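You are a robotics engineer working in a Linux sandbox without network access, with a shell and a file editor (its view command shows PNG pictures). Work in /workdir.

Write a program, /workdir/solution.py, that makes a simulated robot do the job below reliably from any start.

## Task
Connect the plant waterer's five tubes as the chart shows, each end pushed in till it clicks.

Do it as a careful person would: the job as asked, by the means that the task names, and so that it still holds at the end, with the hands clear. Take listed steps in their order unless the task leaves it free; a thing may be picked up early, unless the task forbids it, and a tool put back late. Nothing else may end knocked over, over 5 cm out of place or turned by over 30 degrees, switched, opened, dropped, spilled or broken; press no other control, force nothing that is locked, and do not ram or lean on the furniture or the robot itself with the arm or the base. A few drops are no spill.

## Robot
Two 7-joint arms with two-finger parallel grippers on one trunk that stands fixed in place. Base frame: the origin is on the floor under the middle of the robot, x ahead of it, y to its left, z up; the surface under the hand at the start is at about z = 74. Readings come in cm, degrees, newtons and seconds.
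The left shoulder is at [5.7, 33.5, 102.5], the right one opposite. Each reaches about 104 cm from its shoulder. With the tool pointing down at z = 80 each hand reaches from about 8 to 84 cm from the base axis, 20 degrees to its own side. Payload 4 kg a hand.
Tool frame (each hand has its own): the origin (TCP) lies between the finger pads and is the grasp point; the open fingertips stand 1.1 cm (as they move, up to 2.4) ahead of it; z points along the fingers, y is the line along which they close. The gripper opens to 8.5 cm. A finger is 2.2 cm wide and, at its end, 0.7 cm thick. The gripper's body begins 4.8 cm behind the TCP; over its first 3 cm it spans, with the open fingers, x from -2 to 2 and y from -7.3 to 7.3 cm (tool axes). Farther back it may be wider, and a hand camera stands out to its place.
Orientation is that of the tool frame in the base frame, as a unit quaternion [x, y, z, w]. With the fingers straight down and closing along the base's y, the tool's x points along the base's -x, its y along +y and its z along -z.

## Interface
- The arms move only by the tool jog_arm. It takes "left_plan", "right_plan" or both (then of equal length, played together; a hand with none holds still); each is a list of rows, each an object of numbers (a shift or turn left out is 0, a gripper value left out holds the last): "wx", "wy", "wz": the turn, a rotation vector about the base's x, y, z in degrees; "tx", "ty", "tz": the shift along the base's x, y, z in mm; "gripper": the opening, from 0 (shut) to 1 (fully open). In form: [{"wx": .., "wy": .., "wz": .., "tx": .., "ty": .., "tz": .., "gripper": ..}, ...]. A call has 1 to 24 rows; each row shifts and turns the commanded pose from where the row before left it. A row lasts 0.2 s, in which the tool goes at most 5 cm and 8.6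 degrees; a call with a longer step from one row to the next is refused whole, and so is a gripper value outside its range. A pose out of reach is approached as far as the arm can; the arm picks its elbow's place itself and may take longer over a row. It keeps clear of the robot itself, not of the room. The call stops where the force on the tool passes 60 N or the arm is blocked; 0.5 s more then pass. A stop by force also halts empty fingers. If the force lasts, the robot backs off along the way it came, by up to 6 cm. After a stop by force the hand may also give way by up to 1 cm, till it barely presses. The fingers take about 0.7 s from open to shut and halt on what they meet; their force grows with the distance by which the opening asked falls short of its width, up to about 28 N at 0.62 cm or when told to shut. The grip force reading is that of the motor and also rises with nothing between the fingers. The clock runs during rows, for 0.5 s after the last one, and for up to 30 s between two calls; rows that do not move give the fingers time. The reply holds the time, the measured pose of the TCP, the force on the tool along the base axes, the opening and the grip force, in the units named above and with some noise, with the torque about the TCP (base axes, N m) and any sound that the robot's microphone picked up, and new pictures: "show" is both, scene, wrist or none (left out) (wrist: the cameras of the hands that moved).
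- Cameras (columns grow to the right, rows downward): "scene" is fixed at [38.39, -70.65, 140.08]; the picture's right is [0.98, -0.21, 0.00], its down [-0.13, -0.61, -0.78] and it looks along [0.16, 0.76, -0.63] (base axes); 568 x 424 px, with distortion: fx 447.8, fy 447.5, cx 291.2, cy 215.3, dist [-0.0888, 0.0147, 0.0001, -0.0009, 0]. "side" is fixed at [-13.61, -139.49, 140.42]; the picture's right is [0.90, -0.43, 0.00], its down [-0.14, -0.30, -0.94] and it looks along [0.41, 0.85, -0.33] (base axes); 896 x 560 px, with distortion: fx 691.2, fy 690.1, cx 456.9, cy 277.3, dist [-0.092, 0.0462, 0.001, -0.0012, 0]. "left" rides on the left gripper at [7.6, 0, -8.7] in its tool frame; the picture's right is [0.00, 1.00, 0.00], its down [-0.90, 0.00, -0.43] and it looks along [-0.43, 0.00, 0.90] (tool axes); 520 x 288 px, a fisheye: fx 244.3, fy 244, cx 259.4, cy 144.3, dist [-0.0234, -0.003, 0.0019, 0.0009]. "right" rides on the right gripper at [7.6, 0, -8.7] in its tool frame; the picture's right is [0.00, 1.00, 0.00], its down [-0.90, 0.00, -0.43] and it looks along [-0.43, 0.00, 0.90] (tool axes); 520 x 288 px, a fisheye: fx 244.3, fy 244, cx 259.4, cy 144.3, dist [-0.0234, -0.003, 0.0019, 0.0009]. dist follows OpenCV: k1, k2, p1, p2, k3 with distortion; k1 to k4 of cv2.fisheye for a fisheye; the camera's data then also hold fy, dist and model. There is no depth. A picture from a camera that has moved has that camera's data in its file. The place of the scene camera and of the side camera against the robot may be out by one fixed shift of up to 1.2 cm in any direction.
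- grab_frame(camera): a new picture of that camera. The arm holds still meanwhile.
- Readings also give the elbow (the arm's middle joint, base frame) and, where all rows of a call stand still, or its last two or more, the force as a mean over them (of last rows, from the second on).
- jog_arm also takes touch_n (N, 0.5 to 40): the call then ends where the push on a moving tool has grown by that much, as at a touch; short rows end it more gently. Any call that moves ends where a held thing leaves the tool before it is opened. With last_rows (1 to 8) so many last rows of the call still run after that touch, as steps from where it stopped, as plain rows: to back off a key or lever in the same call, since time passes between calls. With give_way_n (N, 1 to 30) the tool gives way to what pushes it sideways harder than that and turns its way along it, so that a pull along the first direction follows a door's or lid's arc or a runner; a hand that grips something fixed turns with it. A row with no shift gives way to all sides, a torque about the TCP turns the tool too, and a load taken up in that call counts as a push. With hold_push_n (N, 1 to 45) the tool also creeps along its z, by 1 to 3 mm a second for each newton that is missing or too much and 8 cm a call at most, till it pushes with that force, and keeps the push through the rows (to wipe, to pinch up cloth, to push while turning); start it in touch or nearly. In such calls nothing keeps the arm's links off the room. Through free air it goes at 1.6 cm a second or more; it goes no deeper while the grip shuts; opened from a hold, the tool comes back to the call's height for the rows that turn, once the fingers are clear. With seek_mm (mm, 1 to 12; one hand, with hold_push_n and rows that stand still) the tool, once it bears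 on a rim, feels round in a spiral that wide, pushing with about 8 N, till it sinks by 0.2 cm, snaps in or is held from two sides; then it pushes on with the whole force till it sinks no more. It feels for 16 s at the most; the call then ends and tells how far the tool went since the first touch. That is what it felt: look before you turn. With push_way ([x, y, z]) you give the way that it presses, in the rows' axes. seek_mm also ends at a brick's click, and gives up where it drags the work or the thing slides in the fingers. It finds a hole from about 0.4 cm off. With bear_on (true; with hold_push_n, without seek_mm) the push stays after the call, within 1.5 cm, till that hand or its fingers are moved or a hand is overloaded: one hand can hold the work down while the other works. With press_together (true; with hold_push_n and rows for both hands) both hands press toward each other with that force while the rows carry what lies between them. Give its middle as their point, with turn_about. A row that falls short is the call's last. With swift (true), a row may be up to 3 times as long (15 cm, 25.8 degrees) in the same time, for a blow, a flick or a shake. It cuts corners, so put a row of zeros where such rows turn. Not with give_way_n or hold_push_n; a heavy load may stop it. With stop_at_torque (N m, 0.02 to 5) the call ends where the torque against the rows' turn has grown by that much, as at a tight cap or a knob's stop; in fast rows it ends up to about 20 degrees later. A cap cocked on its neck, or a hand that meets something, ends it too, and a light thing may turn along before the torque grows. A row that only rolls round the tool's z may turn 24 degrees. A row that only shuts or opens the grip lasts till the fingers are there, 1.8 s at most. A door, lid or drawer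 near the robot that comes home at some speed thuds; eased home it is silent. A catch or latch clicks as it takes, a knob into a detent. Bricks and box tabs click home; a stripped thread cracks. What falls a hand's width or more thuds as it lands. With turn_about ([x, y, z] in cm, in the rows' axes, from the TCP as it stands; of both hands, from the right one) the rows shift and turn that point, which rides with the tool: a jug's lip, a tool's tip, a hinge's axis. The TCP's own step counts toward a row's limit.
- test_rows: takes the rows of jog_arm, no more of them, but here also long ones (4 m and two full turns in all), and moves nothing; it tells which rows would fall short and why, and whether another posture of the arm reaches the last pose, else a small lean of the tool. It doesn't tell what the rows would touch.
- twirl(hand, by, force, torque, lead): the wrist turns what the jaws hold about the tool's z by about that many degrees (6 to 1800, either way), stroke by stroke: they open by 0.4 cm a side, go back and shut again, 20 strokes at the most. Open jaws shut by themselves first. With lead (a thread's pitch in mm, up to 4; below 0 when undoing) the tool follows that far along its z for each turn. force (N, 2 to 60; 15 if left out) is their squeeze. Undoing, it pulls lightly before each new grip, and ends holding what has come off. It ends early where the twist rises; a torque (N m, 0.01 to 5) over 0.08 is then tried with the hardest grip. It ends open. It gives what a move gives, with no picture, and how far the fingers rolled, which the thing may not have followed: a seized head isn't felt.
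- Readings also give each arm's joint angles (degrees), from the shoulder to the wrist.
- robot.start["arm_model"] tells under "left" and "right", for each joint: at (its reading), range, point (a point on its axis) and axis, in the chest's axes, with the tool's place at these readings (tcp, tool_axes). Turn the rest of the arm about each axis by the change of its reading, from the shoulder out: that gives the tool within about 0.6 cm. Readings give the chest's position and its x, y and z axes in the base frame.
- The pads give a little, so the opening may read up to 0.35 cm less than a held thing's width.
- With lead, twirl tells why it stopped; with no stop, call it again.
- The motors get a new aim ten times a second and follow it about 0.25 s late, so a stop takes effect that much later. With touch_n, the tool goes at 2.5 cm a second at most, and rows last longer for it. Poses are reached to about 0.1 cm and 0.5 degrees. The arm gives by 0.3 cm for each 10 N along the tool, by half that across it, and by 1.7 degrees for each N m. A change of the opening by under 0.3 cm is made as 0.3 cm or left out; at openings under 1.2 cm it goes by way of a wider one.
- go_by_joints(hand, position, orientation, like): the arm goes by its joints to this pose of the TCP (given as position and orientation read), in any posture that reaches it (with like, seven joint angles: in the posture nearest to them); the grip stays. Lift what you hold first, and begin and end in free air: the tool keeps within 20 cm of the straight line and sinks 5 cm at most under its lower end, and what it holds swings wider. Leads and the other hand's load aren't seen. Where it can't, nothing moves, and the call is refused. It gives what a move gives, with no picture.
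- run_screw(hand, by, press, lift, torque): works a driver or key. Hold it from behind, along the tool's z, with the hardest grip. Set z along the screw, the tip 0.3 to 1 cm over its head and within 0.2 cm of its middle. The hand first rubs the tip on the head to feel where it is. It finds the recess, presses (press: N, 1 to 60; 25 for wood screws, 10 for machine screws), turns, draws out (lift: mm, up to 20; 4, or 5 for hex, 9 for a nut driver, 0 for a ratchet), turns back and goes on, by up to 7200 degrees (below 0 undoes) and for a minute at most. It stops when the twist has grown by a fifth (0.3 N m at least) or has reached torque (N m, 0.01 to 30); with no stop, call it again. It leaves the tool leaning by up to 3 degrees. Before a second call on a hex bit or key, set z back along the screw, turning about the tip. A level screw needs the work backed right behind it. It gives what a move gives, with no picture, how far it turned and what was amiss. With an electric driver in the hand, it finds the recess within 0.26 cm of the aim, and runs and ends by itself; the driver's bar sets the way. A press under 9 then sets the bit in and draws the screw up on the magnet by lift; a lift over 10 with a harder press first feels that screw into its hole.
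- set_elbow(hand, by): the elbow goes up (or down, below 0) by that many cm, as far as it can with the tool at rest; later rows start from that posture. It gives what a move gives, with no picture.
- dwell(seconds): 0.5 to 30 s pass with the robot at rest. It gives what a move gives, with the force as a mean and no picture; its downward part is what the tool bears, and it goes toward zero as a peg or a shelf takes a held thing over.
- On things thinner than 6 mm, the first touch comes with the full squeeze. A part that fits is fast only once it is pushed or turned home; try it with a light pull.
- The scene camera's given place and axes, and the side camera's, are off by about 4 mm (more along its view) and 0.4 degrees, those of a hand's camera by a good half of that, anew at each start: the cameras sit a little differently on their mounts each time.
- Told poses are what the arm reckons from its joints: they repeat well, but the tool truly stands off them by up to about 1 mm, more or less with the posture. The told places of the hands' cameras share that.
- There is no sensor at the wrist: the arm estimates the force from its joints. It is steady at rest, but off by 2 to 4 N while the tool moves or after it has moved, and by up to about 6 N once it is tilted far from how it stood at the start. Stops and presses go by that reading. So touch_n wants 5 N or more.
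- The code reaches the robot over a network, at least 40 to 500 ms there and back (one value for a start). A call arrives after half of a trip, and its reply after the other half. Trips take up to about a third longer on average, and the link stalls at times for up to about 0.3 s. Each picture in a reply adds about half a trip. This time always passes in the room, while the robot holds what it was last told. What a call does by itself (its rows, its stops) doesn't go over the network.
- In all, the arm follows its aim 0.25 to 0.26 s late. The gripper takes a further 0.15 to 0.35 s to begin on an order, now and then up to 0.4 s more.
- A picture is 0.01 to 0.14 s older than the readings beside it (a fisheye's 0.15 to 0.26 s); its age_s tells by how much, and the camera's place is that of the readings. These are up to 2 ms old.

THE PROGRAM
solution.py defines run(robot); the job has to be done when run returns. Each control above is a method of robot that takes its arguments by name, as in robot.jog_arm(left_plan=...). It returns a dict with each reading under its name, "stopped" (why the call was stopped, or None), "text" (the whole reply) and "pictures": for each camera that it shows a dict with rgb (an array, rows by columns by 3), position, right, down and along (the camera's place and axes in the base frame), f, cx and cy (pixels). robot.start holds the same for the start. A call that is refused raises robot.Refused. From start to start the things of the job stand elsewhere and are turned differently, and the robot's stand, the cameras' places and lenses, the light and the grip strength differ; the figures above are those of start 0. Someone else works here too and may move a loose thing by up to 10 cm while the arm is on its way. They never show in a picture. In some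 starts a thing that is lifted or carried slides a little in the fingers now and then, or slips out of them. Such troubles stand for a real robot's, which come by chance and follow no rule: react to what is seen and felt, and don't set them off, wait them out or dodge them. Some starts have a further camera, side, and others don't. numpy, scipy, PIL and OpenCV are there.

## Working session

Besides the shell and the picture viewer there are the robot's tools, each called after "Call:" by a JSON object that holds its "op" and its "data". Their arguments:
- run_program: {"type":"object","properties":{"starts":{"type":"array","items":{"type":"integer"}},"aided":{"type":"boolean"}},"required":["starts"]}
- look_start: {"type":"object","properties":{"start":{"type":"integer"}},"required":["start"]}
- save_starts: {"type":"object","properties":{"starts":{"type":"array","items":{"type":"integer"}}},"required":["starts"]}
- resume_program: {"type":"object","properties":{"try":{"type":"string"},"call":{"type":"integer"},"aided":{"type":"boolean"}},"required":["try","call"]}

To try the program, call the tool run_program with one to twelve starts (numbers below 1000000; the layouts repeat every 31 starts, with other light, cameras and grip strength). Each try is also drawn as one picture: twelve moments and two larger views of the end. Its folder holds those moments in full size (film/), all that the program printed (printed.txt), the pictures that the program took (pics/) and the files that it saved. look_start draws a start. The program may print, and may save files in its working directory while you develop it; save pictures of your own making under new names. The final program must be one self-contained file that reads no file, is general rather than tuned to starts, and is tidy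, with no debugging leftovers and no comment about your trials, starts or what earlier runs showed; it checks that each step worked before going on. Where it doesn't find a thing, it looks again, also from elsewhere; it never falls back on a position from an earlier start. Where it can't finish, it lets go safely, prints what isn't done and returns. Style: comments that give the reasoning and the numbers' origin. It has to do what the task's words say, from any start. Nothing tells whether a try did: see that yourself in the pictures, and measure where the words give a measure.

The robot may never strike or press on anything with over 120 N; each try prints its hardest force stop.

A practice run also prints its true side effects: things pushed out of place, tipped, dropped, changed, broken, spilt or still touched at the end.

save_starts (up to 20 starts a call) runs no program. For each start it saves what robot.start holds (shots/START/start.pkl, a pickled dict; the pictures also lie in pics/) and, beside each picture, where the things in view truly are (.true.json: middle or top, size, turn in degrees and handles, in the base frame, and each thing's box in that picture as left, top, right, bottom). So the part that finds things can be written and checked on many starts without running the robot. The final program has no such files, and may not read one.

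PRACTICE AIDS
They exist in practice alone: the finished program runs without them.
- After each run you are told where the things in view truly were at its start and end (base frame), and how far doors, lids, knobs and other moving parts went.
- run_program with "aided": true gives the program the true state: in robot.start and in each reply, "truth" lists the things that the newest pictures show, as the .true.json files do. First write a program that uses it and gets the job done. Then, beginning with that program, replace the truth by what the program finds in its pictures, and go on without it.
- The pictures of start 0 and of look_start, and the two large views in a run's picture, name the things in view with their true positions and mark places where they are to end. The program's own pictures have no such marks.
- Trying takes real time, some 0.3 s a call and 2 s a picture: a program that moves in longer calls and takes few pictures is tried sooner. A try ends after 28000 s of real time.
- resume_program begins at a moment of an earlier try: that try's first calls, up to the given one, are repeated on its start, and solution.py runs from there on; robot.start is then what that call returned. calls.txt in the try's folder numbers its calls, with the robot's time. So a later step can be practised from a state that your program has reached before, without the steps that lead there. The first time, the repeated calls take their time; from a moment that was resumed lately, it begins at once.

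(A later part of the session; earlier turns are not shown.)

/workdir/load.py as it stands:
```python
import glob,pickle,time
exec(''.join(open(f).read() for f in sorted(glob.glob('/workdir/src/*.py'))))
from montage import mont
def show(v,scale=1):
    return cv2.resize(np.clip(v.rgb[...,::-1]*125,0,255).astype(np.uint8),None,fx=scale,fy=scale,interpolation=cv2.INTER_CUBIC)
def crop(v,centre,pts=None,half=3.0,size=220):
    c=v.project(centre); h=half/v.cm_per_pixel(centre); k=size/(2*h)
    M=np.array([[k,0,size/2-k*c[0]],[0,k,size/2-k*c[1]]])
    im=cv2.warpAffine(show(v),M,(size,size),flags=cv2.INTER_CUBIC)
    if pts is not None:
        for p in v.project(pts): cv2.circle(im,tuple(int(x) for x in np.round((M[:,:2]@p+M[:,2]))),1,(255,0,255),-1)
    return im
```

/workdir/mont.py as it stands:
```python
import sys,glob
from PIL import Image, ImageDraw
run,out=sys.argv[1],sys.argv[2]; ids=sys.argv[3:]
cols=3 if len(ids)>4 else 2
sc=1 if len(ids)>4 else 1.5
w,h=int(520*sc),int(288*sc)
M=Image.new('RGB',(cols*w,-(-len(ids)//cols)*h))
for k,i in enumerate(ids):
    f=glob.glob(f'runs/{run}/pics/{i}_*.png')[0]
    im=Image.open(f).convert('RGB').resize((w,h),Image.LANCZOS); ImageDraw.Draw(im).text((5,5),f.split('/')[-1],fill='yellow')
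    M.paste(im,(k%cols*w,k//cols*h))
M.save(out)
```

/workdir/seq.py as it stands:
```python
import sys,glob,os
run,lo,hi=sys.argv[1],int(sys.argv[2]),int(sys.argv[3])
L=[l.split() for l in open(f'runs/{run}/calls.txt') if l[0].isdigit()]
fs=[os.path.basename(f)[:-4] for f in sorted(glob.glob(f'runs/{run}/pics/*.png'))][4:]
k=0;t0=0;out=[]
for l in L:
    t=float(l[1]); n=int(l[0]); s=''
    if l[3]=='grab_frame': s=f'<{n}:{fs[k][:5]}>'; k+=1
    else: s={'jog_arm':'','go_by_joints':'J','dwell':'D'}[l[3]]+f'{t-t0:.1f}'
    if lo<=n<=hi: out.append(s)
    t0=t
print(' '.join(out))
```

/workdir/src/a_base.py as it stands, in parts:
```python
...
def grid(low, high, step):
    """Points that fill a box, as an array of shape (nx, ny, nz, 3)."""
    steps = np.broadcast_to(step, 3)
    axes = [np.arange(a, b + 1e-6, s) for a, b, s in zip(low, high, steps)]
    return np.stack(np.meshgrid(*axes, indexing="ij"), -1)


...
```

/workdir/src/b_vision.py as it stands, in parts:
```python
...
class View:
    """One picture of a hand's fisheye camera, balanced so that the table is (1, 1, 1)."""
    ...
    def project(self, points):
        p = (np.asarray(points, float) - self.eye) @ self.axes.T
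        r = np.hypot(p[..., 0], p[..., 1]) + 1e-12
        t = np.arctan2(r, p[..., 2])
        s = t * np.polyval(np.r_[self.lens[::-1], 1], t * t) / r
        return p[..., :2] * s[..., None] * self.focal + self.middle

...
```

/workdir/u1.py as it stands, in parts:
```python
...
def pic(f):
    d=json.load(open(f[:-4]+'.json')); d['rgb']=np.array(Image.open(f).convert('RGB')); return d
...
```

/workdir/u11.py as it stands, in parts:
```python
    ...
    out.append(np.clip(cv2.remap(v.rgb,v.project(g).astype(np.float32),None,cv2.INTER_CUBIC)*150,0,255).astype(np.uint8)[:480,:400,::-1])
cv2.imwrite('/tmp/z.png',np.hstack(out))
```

Call:
{"op": "run_program", "data": {"starts": [496196,96110,161209,195324,291423,418519,452625,548710,644813,771922,840109,936204]}}

```text
start 496196: the program ran to its end; ended at 834 s after 389 calls; force stops 0; side effects: none; picture: runs/048_start496196/film.png
truly, at the start (base frame, cm): blue tube middle [23.8, 19.4, 74.3]; blue tube connector middle [33.2, 21.6, 74.7], turned -90.0 degrees; blue tube connector middle [33.2, 17.3, 74.7], turned -90.0 degrees; black tube middle [33.1, 19.5, 74.7]; black tube connector middle [42.7, 19.7, 74.7], turned -103.0 degrees; black tube connector middle [41.7, 15.4, 74.7], turned -103.0 degrees; green tube middle [30.7, 12.1, 74.4]; green tube connector middle [40.3, 11.4, 74.7], turned -108.0 degrees; green tube connector middle [39.0, 7.2, 74.7], turned -108.0 degrees; red tube middle [26.5, -23.3, 74.4]; red tube connector middle [36.1, -22.2, 74.7], turned -96.0 degrees; red tube connector middle [35.6, -26.6, 74.7], turned -97.0 degrees; yellow tube middle [28.2, -30.6, 74.4]; yellow tube connector middle [37.8, -32.3, 74.7], turned -114.0 degrees; yellow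 tube connector middle [35.9, -36.3, 74.7], turned -113.0 degrees; sealed water tank middle [52.9, 17.8, 79.6], turned -89.0 degrees
truly, at the end (base frame, cm): blue tube middle [46.7, -16.9, 90.1]; blue tube connector middle [53.7, -23.4, 82.9], turned 143.0 degrees; blue tube connector middle [40.9, -10.9, 80.7], turned 126.0 degrees; black tube middle [46.5, 8.0, 90.5]; black tube connector middle [39.3, 0.4, 80.7], turned 85.0 degrees; black tube connector middle [53.3, 17.8, 86.3], turned 33.0 degrees; green tube middle [46.9, -14.9, 90.9]; green tube connector middle [41.5, -14.6, 80.7], turned -25.0 degrees; green tube connector middle [53.1, -15.3, 82.9], turned -1.0 degrees; red tube middle [45.4, -5.3, 90.7]; red tube connector middle [52.4, -7.1, 83.0], turned -166.0 degrees; red tube connector middle [39.9, -3.4, 80.7], turned -127.0 degrees; yellow tube middle [46.3, -4.2, 90.6]; yellow tube connector middle [40.4, -7.1, 80.7], turned 76.0 degrees; yellow tube connector middle [51.9, 1.1, 82.9], turned 42.0 degrees; dip tube middle [45.2, 35.5, 79.9], turned 90.0 degrees
All five tubes are connected; each end clicked.

start 96110: the program ran to its end; ended at 850 s after 390 calls; force stops 0; side effects: none; picture: runs/048_start96110/film.png
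truly, at the start (base frame, cm): blue tube middle [23.8, 19.4, 74.3]; blue tube connector middle [33.2, 21.6, 74.7], turned -90.0 degrees; blue tube connector middle [33.2, 17.3, 74.7], turned -90.0 degrees; black tube middle [33.1, 19.5, 74.7]; black tube connector middle [42.7, 19.7, 74.7], turned -103.0 degrees; black tube connector middle [41.7, 15.4, 74.7], turned -103.0 degrees; green tube middle [30.7, 12.1, 74.4]; green tube connector middle [40.3, 11.4, 74.7], turned -108.0 degrees; green tube connector middle [39.0, 7.2, 74.7], turned -108.0 degrees; red tube middle [26.5, -23.3, 74.4]; red tube connector middle [36.1, -22.2, 74.7], turned -96.0 degrees; red tube connector middle [35.6, -26.6, 74.7], turned -97.0 degrees; yellow tube middle [28.2, -30.6, 74.4]; yellow tube connector middle [37.8, -32.3, 74.7], turned -114.0 degrees; yellow tube connector middle [35.9, -36.3, 74.7], turned -113.0 degrees; sealed water tank middle [52.9, 17.8, 79.6], turned -89.0 degrees
truly, at the end (base frame, cm): blue tube middle [46.6, -16.9, 90.1]; blue tube connector middle [53.6, -23.5, 82.9], turned 139.0 degrees; blue tube connector middle [40.9, -10.9, 80.7], turned 126.0 degrees; black tube middle [46.6, 8.0, 90.5]; black tube connector middle [39.3, 0.5, 80.7], turned 83.0 degrees; black tube connector middle [53.4, 17.8, 86.3], turned 34.0 degrees; green tube middle [47.0, -14.8, 90.9]; green tube connector middle [41.5, -14.6, 80.7], turned -22.0 degrees; green tube connector middle [53.0, -15.3, 82.9], turned 2.0 degrees; red tube middle [45.5, -4.9, 90.7]; red tube connector middle [52.4, -7.1, 82.9], turned -170.0 degrees; red tube connector middle [39.8, -3.3, 80.7], turned -136.0 degrees; yellow tube middle [46.1, -3.9, 90.7]; yellow tube connector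 middle [40.4, -7.1, 80.7], turned 73.0 degrees; yellow tube connector middle [51.8, 1.1, 83.0], turned 46.0 degrees; dip tube middle [45.2, 35.5, 79.9], turned 90.0 degrees
All five tubes are connected; each end clicked.

start 161209: the program ran to its end; ended at 888 s after 388 calls; force stops 0; side effects: none; picture: runs/048_start161209/film.png
truly, at the start (base frame, cm): blue tube middle [33.6, 39.9, 74.3]; blue tube connector middle [42.7, 36.6, 74.7], turned -123.0 degrees; blue tube connector middle [40.3, 32.9, 74.7], turned -123.0 degrees; black tube middle [31.8, 27.1, 73.7]; black tube connector middle [42.0, 27.6, 74.8], turned 106.0 degrees; black tube connector middle [37.8, 35.1, 75.7], turned 125.0 degrees; green tube middle [42.3, 19.3, 74.4]; green tube connector middle [51.9, 21.0, 74.7], turned -92.0 degrees; green tube connector middle [51.5, 16.8, 74.7], turned -93.0 degrees; red tube middle [39.9, -13.3, 74.4]; red tube connector middle [49.1, -10.4, 74.7], turned -86.0 degrees; red tube connector middle [49.4, -14.8, 74.7], turned -86.0 degrees; yellow tube middle [41.9, -20.9, 74.4]; yellow tube connector middle [51.6, -20.1, 74.7], turned -98.0 degrees; yellow tube connector middle [50.9, -24.4, 74.7], turned -98.0 degrees; dip tube middle [55.2, 45.5, 79.9], turned 90.0 degrees
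truly, at the end (base frame, cm): blue tube middle [57.8, -7.2, 90.3]; blue tube connector middle [61.7, -14.9, 82.9], turned 131.0 degrees; blue tube connector middle [52.8, -1.3, 80.7], turned 115.0 degrees; black tube middle [59.8, 16.4, 91.0]; black tube connector middle [68.0, 24.1, 86.3], turned -150.0 degrees; black tube connector middle [52.5, 10.1, 80.7], turned -114.0 degrees; green tube middle [56.4, -6.2, 91.0]; green tube connector middle [52.9, -5.1, 80.7], turned -33.0 degrees; green tube connector middle [62.0, -6.7, 82.9], turned -4.0 degrees; red tube middle [56.6, 4.1, 90.9]; red tube connector middle [62.3, 1.5, 82.9], turned -177.0 degrees; red tube connector middle [52.6, 6.3, 80.7], turned -147.0 degrees; yellow tube middle [57.6, 5.0, 90.8]; yellow tube connector middle [52.7, 2.5, 80.7], turned 64.0 degrees; yellow tube connector middle [62.6, 9.7, 82.9], turned 38.0 degrees; dip tube middle [55.2, 45.5, 79.9], turned 90.0 degrees
All five tubes are connected; each end clicked.

start 195324: the program ran to its end; ended at 845 s after 386 calls; force stops 0; side effects: none; picture: runs/048_start195324/film.png
truly, at the start (base frame, cm): blue tube middle [42.1, 38.4, 74.4]; blue tube connector middle [50.7, 42.6, 74.7], turned -76.0 degrees; blue tube connector middle [51.8, 38.3, 74.7], turned -76.0 degrees; black tube middle [29.7, 35.2, 74.4]; black tube connector middle [39.3, 33.7, 74.7], turned -112.0 degrees; black tube connector middle [37.6, 29.7, 74.7], turned -112.0 degrees; green tube middle [40.3, 28.2, 74.4]; green tube connector middle [50.0, 28.4, 74.7], turned -102.0 degrees; green tube connector middle [49.1, 24.1, 74.7], turned -102.0 degrees; red tube middle [33.4, -4.6, 74.4]; red tube connector middle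 [43.0, -5.9, 74.7], turned -111.0 degrees; red tube connector middle [41.4, -10.0, 74.7], turned -111.0 degrees; yellow tube middle [38.8, -20.5, 74.4]; yellow tube connector middle [48.3, -18.6, 74.7], turned -92.0 degrees; yellow tube connector middle [48.2, -23.0, 74.7], turned -92.0 degrees; dip tube middle [50.2, 50.5, 79.9], turned 90.0 degrees
truly, at the end (base frame, cm): blue tube middle [52.4, -0.6, 89.3]; blue tube connector middle [58.1, -9.1, 82.9], turned 133.0 degrees; blue tube connector middle [46.4, 5.1, 80.7], turned 104.0 degrees; black tube middle [55.2, 22.1, 91.5]; black tube connector middle [62.5, 30.0, 86.4], turned -120.0 degrees; black tube connector middle [49.4, 16.2, 80.8], turned -92.0 degrees; green tube middle [51.5, 1.0, 90.7]; green tube connector middle [58.0, -1.0, 83.0], turned 142.0 degrees; green tube connector middle [45.4, 1.5, 80.7], turned 101.0 degrees; red tube middle [52.2, 10.5, 90.9]; red tube connector middle [57.8, 7.3, 82.9], turned -175.0 degrees; red tube connector middle [48.4, 12.5, 80.7], turned -163.0 degrees; yellow tube middle [52.4, 11.2, 90.8]; yellow tube connector middle [47.4, 8.8, 80.7], turned 50.0 degrees; yellow tube connector middle [57.7, 15.4, 82.9], turned 44.0 degrees; sealed water tank middle [62.2, 30.3, 79.6], turned -100.0 degrees
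All five tubes are connected; each end clicked.

start 291423: the program ran to its end; ended at 830 s after 387 calls; force stops 0; side effects: none; picture: runs/048_start291423/film.png
truly, at the start (base frame, cm): blue tube middle [32.2, 31.5, 74.2]; blue tube connector middle [40.4, 36.5, 74.7], turned -72.0 degrees; blue tube connector middle [41.8, 32.3, 74.7], turned -72.0 degrees; black tube middle [35.0, 20.0, 74.4]; black tube connector middle [44.1, 22.9, 74.7], turned -87.0 degrees; black tube connector middle [44.6, 18.6, 74.7], turned -86.0 degrees; green tube middle [43.1, 23.6, 74.4]; green tube connector middle [52.6, 21.6, 74.7], turned -115.0 degrees; green tube connector middle [50.7, 17.6, 74.7], turned -115.0 degrees; red tube middle [41.3, -12.7, 74.4]; red tube connector middle [50.7, -10.3, 74.7], turned -89.0 degrees; red tube connector middle [50.8, -14.7, 74.7], turned -89.0 degrees; yellow tube middle [37.7, -19.5, 74.4]; yellow tube connector middle [47.3, -18.6, 74.7], turned -98.0 degrees; yellow tube connector middle [46.7, -22.9, 74.7], turned -97.0 degrees; dip tube middle [55.2, 45.5, 79.9], turned 90.0 degrees
truly, at the end (base frame, cm): blue tube middle [56.6, -4.8, 89.6]; blue tube connector middle [62.0, -12.6, 83.0], turned 133.0 degrees; blue tube connector middle [51.0, -0.9, 80.7], turned 122.0 degrees; black tube middle [57.6, 17.3, 90.4]; black tube connector middle [49.6, 10.5, 80.7], turned 75.0 degrees; black tube connector middle [65.2, 26.7, 86.3], turned 31.0 degrees; green tube middle [55.9, -4.7, 91.0]; green tube connector middle [51.4, -4.6, 80.7], turned -26.0 degrees; green tube connector middle [62.3, -4.5, 83.0], turned -6.0 degrees; red tube middle [56.1, 5.3, 90.8]; red tube connector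 middle [62.6, 3.8, 82.9], turned 177.0 degrees; red tube connector middle [50.1, 6.7, 80.7], turned -144.0 degrees; yellow tube middle [55.8, 7.3, 90.5]; yellow tube connector middle [62.9, 11.9, 82.9], turned 179.0 degrees; yellow tube connector middle [50.5, 2.9, 80.7], turned -142.0 degrees; dip tube middle [55.2, 45.5, 79.9], turned 90.0 degrees
All five tubes are connected; each end clicked.

start 418519: the program ran to its end; ended at 810 s after 395 calls; force stops 0; side effects: none; picture: runs/048_start418519/film.png
truly, at the start (base frame, cm): blue tube middle [32.7, 32.3, 74.8]; blue tube connector middle [40.5, 37.5, 74.7], turned -65.0 degrees; blue tube connector middle [42.4, 33.4, 74.7], turned -65.0 degrees; black tube middle [24.7, 29.7, 74.4]; black tube connector middle [34.3, 28.8, 74.7], turned -109.0 degrees; black tube connector middle [32.9, 24.6, 74.7], turned -109.0 degrees; green tube middle [36.2, 27.0, 74.4]; green tube connector middle [45.2, 23.3, 74.7], turned -126.0 degrees; green tube connector middle [42.6, 19.8, 74.7], turned -126.0 degrees; red tube middle [23.2, -17.0, 74.5]; red tube connector middle [30.1, -10.2, 74.8], turned -58.0 degrees; red tube connector middle [32.2, -13.7, 74.7], turned -57.0 degrees; yellow tube middle [25.6, -17.0, 74.6]; yellow tube connector middle [34.8, -20.2, 74.7], turned -122.0 degrees; yellow tube connector middle [32.4, -23.7, 74.7], turned -121.0 degrees; dip tube middle [45.2, 45.5, 79.9], turned 90.0 degrees
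truly, at the end (base frame, cm): blue tube middle [47.6, -6.4, 89.6]; blue tube connector middle [52.8, -14.6, 83.0], turned 122.0 degrees; blue tube connector middle [42.7, -0.9, 80.7], turned 112.0 degrees; black tube middle [49.0, 16.7, 91.0]; black tube connector middle [56.4, 24.9, 86.3], turned -117.0 degrees; black tube connector middle [42.1, 10.5, 80.7], turned -65.0 degrees; green tube middle [47.4, -4.8, 90.9]; green tube connector middle [52.8, -6.4, 82.9], turned 137.0 degrees; green tube connector middle [42.9, -4.7, 80.7], turned 116.0 degrees; red tube middle [47.1, 3.9, 90.7]; red tube connector middle [42.3, 6.7, 80.7], turned 71.0 degrees; red tube connector middle [52.7, 1.8, 82.9], turned 45.0 degrees; yellow tube middle [46.9, 5.8, 90.9]; yellow tube connector middle [42.5, 2.9, 80.7], turned 69.0 degrees; yellow tube connector middle [52.5, 10.0, 83.0], turned 42.0 degrees; dip tube middle [45.2, 45.5, 79.9], turned 90.0 degrees
All five tubes are connected; each end clicked.

start 452625: the program ran to its end; ended at 928 s after 430 calls; force stops 0; side effects: none; picture: runs/048_start452625/film.png
truly, at the start (base frame, cm): blue tube middle [33.4, 32.6, 74.4]; blue tube connector middle [42.1, 36.5, 74.7], turned -79.0 degrees; blue tube connector middle [43.1, 32.2, 74.7], turned -79.0 degrees; black tube middle [39.5, 27.0, 74.4]; black tube connector middle [48.9, 29.2, 74.7], turned -90.0 degrees; black tube connector middle [48.9, 24.8, 74.7], turned -90.0 degrees; green tube middle [29.2, 23.8, 74.4]; green tube connector middle [38.6, 22.9, 74.8], turned -111.0 degrees; green tube connector middle [37.4, 18.1, 74.7], turned -114.0 degrees; red tube middle [39.2, -18.9, 74.8]; red tube connector middle [46.9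, -13.6, 74.7], turned 133.0 degrees; red tube connector middle [47.7, -15.9, 74.8], turned 102.0 degrees; yellow tube middle [35.0, -20.1, 74.6]; yellow tube connector middle [44.3, -21.6, 74.7], turned -111.0 degrees; yellow tube connector middle [43.6, -24.3, 74.7], turned -104.0 degrees; dip tube middle [50.2, 45.5, 79.9], turned 90.0 degrees
truly, at the end (base frame, cm): blue tube middle [51.9, -7.2, 90.2]; blue tube connector middle [57.8, -14.5, 82.9], turned 135.0 degrees; blue tube connector middle [46.7, -0.8, 80.7], turned 123.0 degrees; black tube middle [53.0, 18.5, 90.5]; black tube connector middle [59.9, 28.1, 86.3], turned -113.0 degrees; black tube connector middle [46.2, 10.7, 80.7], turned -59.0 degrees; green tube middle [52.2, -4.4, 90.8]; green tube connector middle [57.8, -6.3, 82.9], turned 141.0 degrees; green tube connector middle [46.9, -4.5, 80.7], turned 119.0 degrees; red tube middle [51.2, 4.6, 90.6]; red tube connector middle [57.6, 2.0, 83.0], turned -129.0 degrees; red tube connector middle [46.4, 6.9, 80.7], turned -113.0 degrees; yellow tube middle [51.9, 4.0, 89.7]; yellow tube connector middle [57.5, 10.1, 83.0], turned -172.0 degrees; yellow tube connector middle [46.6, 3.1, 80.7], turned -141.0 degrees; dip tube middle [50.2, 45.5, 79.9], turned 90.0 degrees
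red tube: the plug hangs too near the other hand
red tube: the plug hangs too near the other hand
red tube: the plug hangs too near the other hand
All five tubes are connected; each end clicked.

start 548710: the program ran to its end; ended at 982 s after 434 calls; force stops 0; side effects: none; picture: runs/048_start548710/film.png
truly, at the start (base frame, cm): blue tube middle [23.8, 19.4, 74.3]; blue tube connector middle [33.2, 21.6, 74.7], turned -90.0 degrees; blue tube connector middle [33.2, 17.3, 74.7], turned -90.0 degrees; black tube middle [33.1, 19.5, 74.7]; black tube connector middle [42.7, 19.7, 74.7], turned -103.0 degrees; black tube connector middle [41.7, 15.4, 74.7], turned -103.0 degrees; green tube middle [30.7, 12.1, 74.4]; green tube connector middle [40.3, 11.4, 74.7], turned -108.0 degrees; green tube connector middle [39.0, 7.2, 74.7], turned -108.0 degrees; red tube middle [26.5, -23.3, 74.4]; red tube connector middle [36.1, -22.2, 74.7], turned -96.0 degrees; red tube connector middle [35.6, -26.6, 74.7], turned -97.0 degrees; yellow tube middle [28.2, -30.6, 74.4]; yellow tube connector middle [37.8, -32.3, 74.7], turned -114.0 degrees; yellow tube connector middle [35.9, -36.3, 74.7], turned -113.0 degrees; sealed water tank middle [52.9, 17.8, 79.6], turned -89.0 degrees
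truly, at the end (base frame, cm): blue tube middle [46.5, -17.0, 90.1]; blue tube connector middle [40.9, -10.9, 80.7], turned -20.0 degrees; blue tube connector middle [53.7, -23.4, 82.9], turned 6.0 degrees; black tube middle [46.7, 7.8, 90.5]; black tube connector middle [39.3, 0.4, 80.7], turned 87.0 degrees; black tube connector middle [53.4, 17.8, 86.3], turned 34.0 degrees; green tube middle [46.8, -14.8, 90.9]; green tube connector middle [41.5, -14.6, 80.7], turned -24.0 degrees; green tube connector middle [53.1, -15.3, 82.9], turned -2.0 degrees; red tube middle [45.3, -5.0, 90.8]; red tube connector middle [52.4, -7.1, 83.0], turned -172.0 degrees; red tube connector middle [39.8, -3.3, 80.7], turned -139.0 degrees; yellow tube middle [46.3, -4.1, 90.6]; yellow tube connector middle [40.4, -7.1, 80.7], turned 73.0 degrees; yellow tube connector middle [51.8, 1.0, 82.9], turned 44.0 degrees; dip tube middle [45.2, 35.5, 79.9], turned 90.0 degrees
red tube: the plug hangs too near the other hand
red tube: the plug hangs too near the other hand
red tube: the plug hangs too near the other hand
All five tubes are connected; each end clicked.

start 644813: the program ran to its end; ended at 928 s after 401 calls; force stops 0; side effects: none; picture: runs/048_start644813/film.png
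truly, at the start (base frame, cm): blue tube middle [23.1, 31.1, 74.4]; blue tube connector middle [29.3, 38.4, 74.7], turned -54.0 degrees; blue tube connector middle [31.9, 34.9, 74.7], turned -54.0 degrees; black tube middle [32.3, 24.6, 74.4]; black tube connector middle [40.4, 29.0, 74.7], turned -65.0 degrees; black tube connector middle [42.3, 25.0, 74.7], turned -65.0 degrees; green tube middle [25.1, 18.2, 74.4]; green tube connector middle [34.0, 22.0, 74.7], turned -80.0 degrees; green tube connector middle [34.8, 17.7, 74.7], turned -80.0 degrees; red tube middle [28.4, -10.7, 74.4]; red tube connector middle [38.1, -10.6, 74.7], turned -103.0 degrees; red tube connector middle [37.1, -14.8, 74.7], turned -102.0 degrees; yellow tube middle [27.7, -22.9, 74.4]; yellow tube connector middle [37.0, -20.3, 74.7], turned -88.0 degrees; yellow tube connector middle [37.2, -24.7, 74.7], turned -88.0 degrees; dip tube middle [51.0, 45.5, 79.9], turned 90.0 degrees
truly, at the end (base frame, cm): blue tube middle [41.1, -7.2, 90.0]; blue tube connector middle [47.2, -15.0, 82.9], turned 132.0 degrees; blue tube connector middle [36.2, 0.1, 80.7], turned 121.0 degrees; black tube middle [42.9, 17.6, 90.8]; black tube connector middle [52.8, 22.8, 86.3], turned -83.0 degrees; black tube connector middle [35.7, 11.5, 80.7], turned -60.0 degrees; green tube middle [41.5, -4.8, 90.9]; green tube connector middle [36.4, -3.7, 80.7], turned -34.0 degrees; green tube connector middle [47.1, -6.9, 82.9], turned -6.0 degrees; red tube middle [40.6, 4.7, 90.8]; red tube connector middle [46.9, 1.4, 82.9], turned -178.0 degrees; red tube connector middle [35.8, 7.7, 80.7], turned -146.0 degrees; yellow tube middle [41.2, 5.7, 90.8]; yellow tube connector middle [36.0, 3.9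, 80.7], turned 66.0 degrees; yellow tube connector middle [46.7, 9.6, 83.0], turned 41.0 degrees; sealed water tank middle [52.4, 22.9, 79.6], turned -97.0 degrees
black tube: the hand has pushed the hanging plug aside
All five tubes are connected; each end clicked.

start 771922: the program ran to its end; ended at 840 s after 384 calls; force stops 0; side effects: none; picture: runs/048_start771922/film.png
truly, at the start (base frame, cm): blue tube middle [34.4, 28.3, 74.4]; blue tube connector middle [43.4, 31.9, 74.7], turned -82.0 degrees; blue tube connector middle [44.0, 27.5, 74.7], turned -81.0 degrees; black tube middle [33.3, 20.8, 74.4]; black tube connector middle [42.5, 23.7, 74.7], turned -83.0 degrees; black tube connector middle [43.0, 19.3, 74.7], turned -83.0 degrees; green tube middle [24.3, 15.8, 74.3]; green tube connector middle [33.9, 17.1, 74.7], turned -96.0 degrees; green tube connector middle [33.4, 12.7, 74.7], turned -96.0 degrees; red tube middle [31.1, -20.0, 74.4]; red tube connector middle [39.9, -16.1, 74.7], turned -80.0 degrees; red tube connector middle [40.7, -20.4, 74.7], turned -80.0 degrees; yellow tube middle [24.0, -31.6, 74.3]; yellow tube connector middle [33.0, -28.1, 74.7], turned -82.0 degrees; yellow tube connector middle [33.6, -32.5, 74.7], turned -82.0 degrees; sealed water tank middle [59.1, 18.1, 79.6], turned -99.0 degrees
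truly, at the end (base frame, cm): blue tube middle [46.7, -12.9, 90.3]; blue tube connector middle [51.8, -20.4, 82.9], turned 135.0 degrees; blue tube connector middle [42.3, -6.3, 80.7], turned 122.0 degrees; black tube middle [50.3, 11.0, 90.7]; black tube connector middle [59.6, 18.0, 86.3], turned -105.0 degrees; black tube connector middle [42.0, 5.1, 80.7], turned -62.0 degrees; green tube middle [47.1, -10.0, 90.9]; green tube connector middle [52.0, -12.2, 82.9], turned 140.0 degrees; green tube connector middle [42.5, -10.1, 80.7], turned 124.0 degrees; red tube middle [46.3, -1.1, 90.9]; red tube connector middle [52.2, -4.0, 83.0], turned -175.0 degrees; red tube connector middle [42.1, 1.3, 80.7], turned -143.0 degrees; yellow tube middle [47.3, -0.2, 90.8]; yellow tube connector middle [42.2, -2.5, 80.7], turned 66.0 degrees; yellow tube connector middle [52.4, 4.1, 82.9], turned 37.0 degrees; dip tube middle [45.2, 40.5, 79.9], turned 90.0 degrees
All five tubes are connected; each end clicked.

start 840109: the program ran to its end; ended at 839 s after 387 calls; force stops 0; side effects: none; picture: runs/048_start840109/film.png
truly, at the start (base frame, cm): blue tube middle [33.7, 39.9, 74.3]; blue tube connector middle [42.7, 36.5, 74.7], turned -123.0 degrees; blue tube connector middle [40.3, 32.9, 74.7], turned -124.0 degrees; black tube middle [31.8, 27.1, 73.7]; black tube connector middle [42.0, 27.6, 74.8], turned 106.0 degrees; black tube connector middle [37.8, 35.1, 75.7], turned 125.0 degrees; green tube middle [42.3, 19.3, 74.4]; green tube connector middle [51.9, 21.0, 74.7], turned -92.0 degrees; green tube connector middle [51.5, 16.7, 74.7], turned -93.0 degrees; red tube middle [39.9, -13.3, 74.4]; red tube connector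 middle [49.1, -10.4, 74.7], turned -86.0 degrees; red tube connector middle [49.4, -14.8, 74.7], turned -86.0 degrees; yellow tube middle [41.9, -20.9, 74.4]; yellow tube connector middle [51.6, -20.1, 74.7], turned -98.0 degrees; yellow tube connector middle [50.9, -24.4, 74.7], turned -98.0 degrees; dip tube middle [55.2, 45.5, 79.9], turned 90.0 degrees
truly, at the end (base frame, cm): blue tube middle [57.9, -7.2, 90.3]; blue tube connector middle [61.7, -14.9, 82.9], turned 133.0 degrees; blue tube connector middle [52.8, -1.3, 80.7], turned 116.0 degrees; black tube middle [59.8, 16.5, 91.0]; black tube connector middle [68.0, 24.1, 86.3], turned -148.0 degrees; black tube connector middle [52.6, 10.1, 80.7], turned -117.0 degrees; green tube middle [56.5, -6.3, 91.0]; green tube connector middle [53.0, -5.1, 80.7], turned -29.0 degrees; green tube connector middle [62.0, -6.8, 82.9], turned 2.0 degrees; red tube middle [56.6, 4.0, 90.9]; red tube connector middle [62.3, 1.4, 82.9], turned -178.0 degrees; red tube connector middle [52.6, 6.3, 80.7], turned -146.0 degrees; yellow tube middle [57.7, 4.9, 90.8]; yellow tube connector middle [52.8, 2.5, 80.7], turned 68.0 degrees; yellow tube connector middle [62.6, 9.6, 82.9], turned 36.0 degrees; dip tube middle [55.2, 45.5, 79.9], turned 90.0 degrees
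All five tubes are connected; each end clicked.

start 936204: the program ran to its end; ended at 842 s after 388 calls; force stops 0; side effects: none; picture: runs/048_start936204/film.png
truly, at the start (base frame, cm): blue tube middle [46.2, 33.1, 74.5]; blue tube connector middle [54.5, 38.1, 74.7], turned -71.0 degrees; blue tube connector middle [55.8, 33.9, 74.7], turned -71.0 degrees; black tube middle [42.2, 28.2, 74.4]; black tube connector middle [51.6, 31.2, 74.7], turned -86.0 degrees; black tube connector middle [51.6, 25.5, 74.7], turned -92.0 degrees; green tube middle [36.5, 17.8, 74.4]; green tube connector middle [45.8, 20.7, 74.7], turned -86.0 degrees; green tube connector middle [46.1, 16.3, 74.7], turned -86.0 degrees; red tube middle [38.4, -15.4, 74.4]; red tube connector middle [45.7, -9.3, 74.7], turned -64.0 degrees; red tube connector middle [47.5, -12.3, 74.7], turned -58.0 degrees; yellow tube middle [38.2, -24.5, 74.6]; yellow tube connector middle [46.8, -21.1, 74.7], turned 119.0 degrees; yellow tube connector middle [47.2, -25.0, 74.8], turned 78.0 degrees; herb trough middle [65.0, -0.7, 79.6], turned -87.0 degrees
truly, at the end (base frame, cm): blue tube middle [59.2, -5.7, 90.3]; blue tube connector middle [63.9, -13.1, 82.9], turned 127.0 degrees; blue tube connector middle [53.4, -0.1, 80.8], turned 113.0 degrees; black tube middle [60.3, 16.9, 90.9]; black tube connector middle [52.7, 11.3, 80.7], turned 69.0 degrees; black tube connector middle [68.1, 25.3, 86.4], turned 33.0 degrees; green tube middle [57.5, -4.8, 91.0]; green tube connector middle [53.7, -3.9, 80.7], turned -24.0 degrees; green tube connector middle [63.4, -5.0, 82.9], turned 9.0 degrees; red tube middle [57.1, 5.5, 90.9]; red tube connector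 middle [63.0, 3.2, 82.9], turned -171.0 degrees; red tube connector middle [52.9, 7.5, 80.7], turned -141.0 degrees; yellow tube middle [57.8, 6.4, 90.8]; yellow tube connector middle [53.2, 3.7, 80.7], turned 44.0 degrees; yellow tube connector middle [62.6, 11.4, 82.9], turned 10.0 degrees; dip tube middle [55.2, 45.5, 79.9], turned 90.0 degrees
All five tubes are connected; each end clicked.
```

View /workdir/runs/048_start195324/film.png

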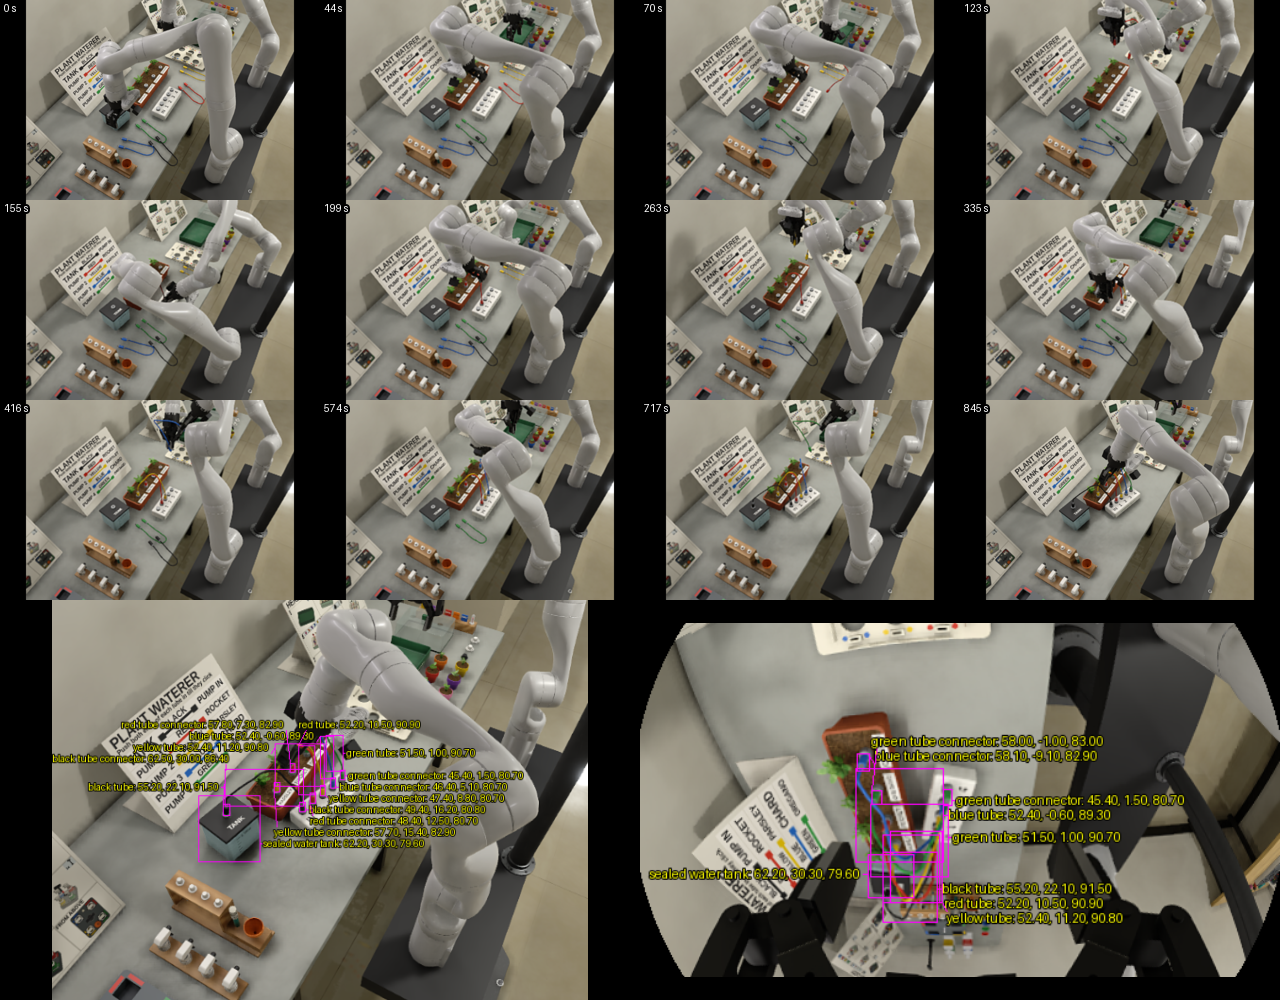

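```bash
cd /workdir; python3 seq.py 048_start195324 150 386
```

```text
3.9 1.2 1.8 2.1 2.5 1.5 J15.4 1.1 <158:188_l> J14.6 1.1 2.0 <162:193_l> 1.5 <164:195_l> 2.3 7.6 <167:198_l> 3.8 1.4 1.6 3.9 2.8 2.2 J11.6 1.1 1.8 D2.6 <178:211_r> 1.3 <180:213_r> 3.0 <182:215_r> 3.7 <184:217_r> 1.8 1.7 <187:220_r> 1.8 2.4 1.8 1.6 J9.7 1.0 D2.7 <195:229_l> 1.5 <197:231_l> 2.7 <199:234_l> 3.7 <201:236_l> 2.0 1.6 <204:239_l> 1.7 2.5 <207:242_l> 1.9 2.1 <210:245_l> <211:246_r> 1.7 <213:248_l> <214:249_r> 1.7 <216:252_l> <217:253_r> 1.7 1.2 1.8 3.7 1.3 3.5 1.3 1.8 2.0 2.0 J2.7 1.5 J2.2 1.0 <232:269_l> J14.4 1.0 1.5 <236:273_l> 1.5 <238:275_l> J3.2 1.1 7.6 <242:280_l> 3.7 1.5 1.6 3.3 2.9 2.2 3.8 J5.7 1.1 D2.6 <253:292_r> 1.4 <255:294_r> 5.2 <257:296_r> 3.7 <259:298_r> 1.8 1.7 <262:301_r> 1.8 3.2 1.9 1.2 J10.0 1.0 D2.7 <270:310_l> 1.3 <272:312_l> 1.9 <274:314_l> 3.7 <276:316_l> 1.8 1.7 <279:319_l> 1.7 4.7 <282:323_r> 1.9 2.0 <285:326_r> <286:327_l> 1.8 <288:329_r> <289:330_l> 1.7 <291:332_r> <292:333_l> 1.7 1.3 1.6 4.1 1.3 3.7 1.3 1.8 2.1 2.8 2.0 J14.6 1.5 <306:348_l> J13.6 1.1 1.4 <310:353_l> 1.6 <312:355_l> 2.2 7.6 <315:358_l> 3.7 1.2 1.8 1.1 2.9 2.1 J12.6 1.0 1.8 D2.7 <326:370_r> 1.5 <328:372_r> 3.1 <330:374_r> 3.8 <332:376_r> 1.4 1.6 <335:379_r> 1.7 2.6 1.7 1.6 J9.6 1.1 D2.7 <343:388_l> 1.5 <345:390_l> 2.7 <347:392_l> 3.9 <349:394_l> 1.8 1.6 <352:397_l> 1.6 2.8 <355:400_l> 2.1 2.2 <358:403_l> <359:404_r> 1.9 <361:406_l> <362:407_r> 1.7 <364:409_l> <365:410_r> 1.7 1.3 1.8 3.8 1.3 3.9 1.3 1.8 2.1 2.0 J2.7 1.6 J2.2 1.7 <380:426_l> 1.5 J12.1 1.1 <384:430_r> J12.2 1.0
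```

```bash
cd /workdir && cat > u12.py <<'E'
from u1 import *
import sys
run=sys.argv[1]; out=[]; c=np.array([float(sys.argv[2]),float(sys.argv[3]),79.0])
for n in sys.argv[4:]:
    f=glob.glob(f'runs/{run}/pics/{n}_*.png')[0]; v=View(pic(f),np.array([128.,128,128]))
    g=grid(c+[-12,-16,0],c+[20,30,0],0.12)[:,:,0]
    im=np.ascontiguousarray(np.clip(cv2.remap(v.rgb,v.project(g).astype(np.float32),None,cv2.INTER_CUBIC)*150,0,255).astype(np.uint8)[...,::-1])
    cv2.line(im,(0,100),(400,100),(255,0,255),1); cv2.putText(im,n,(5,20),0,0.6,(0,0,255),2); out.append(im)
while len(out)%4: out.append(0*out[0])
cv2.imwrite('/tmp/z.png',np.vstack([np.hstack(out[k:k+4]) for k in range(0,len(out),4)]))
E
python3 u12.py 048_start195324 45.1 8.7 188 242 269 323 326 329 332 348 400 403 409 426
```

```text
(no output)
```

View /tmp/z.png

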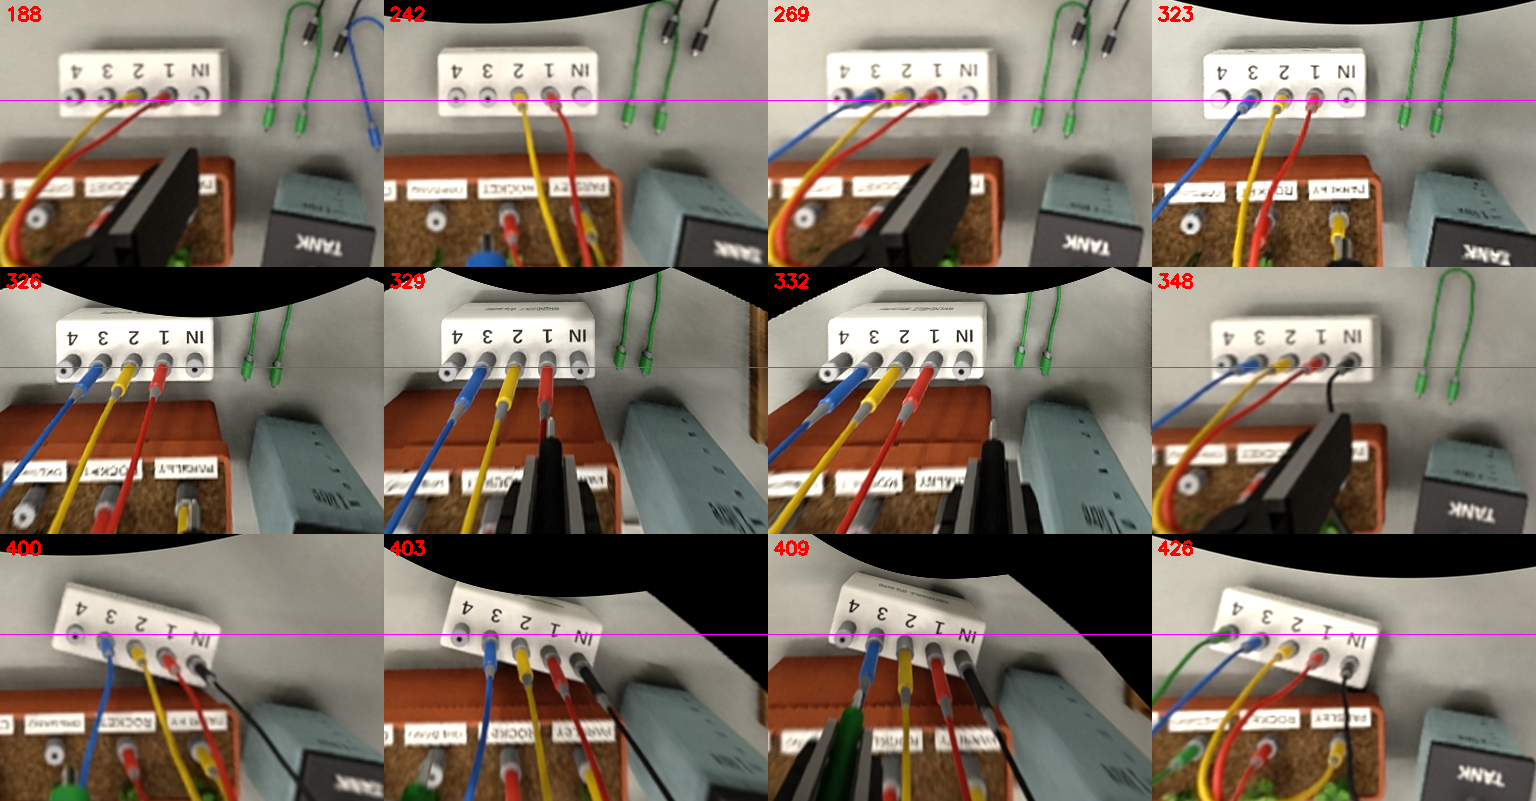

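```bash
cd /workdir && python3 mont.py 048_start195324 /tmp/m1.png 353 355 358 370
```

```text
(no output)
```

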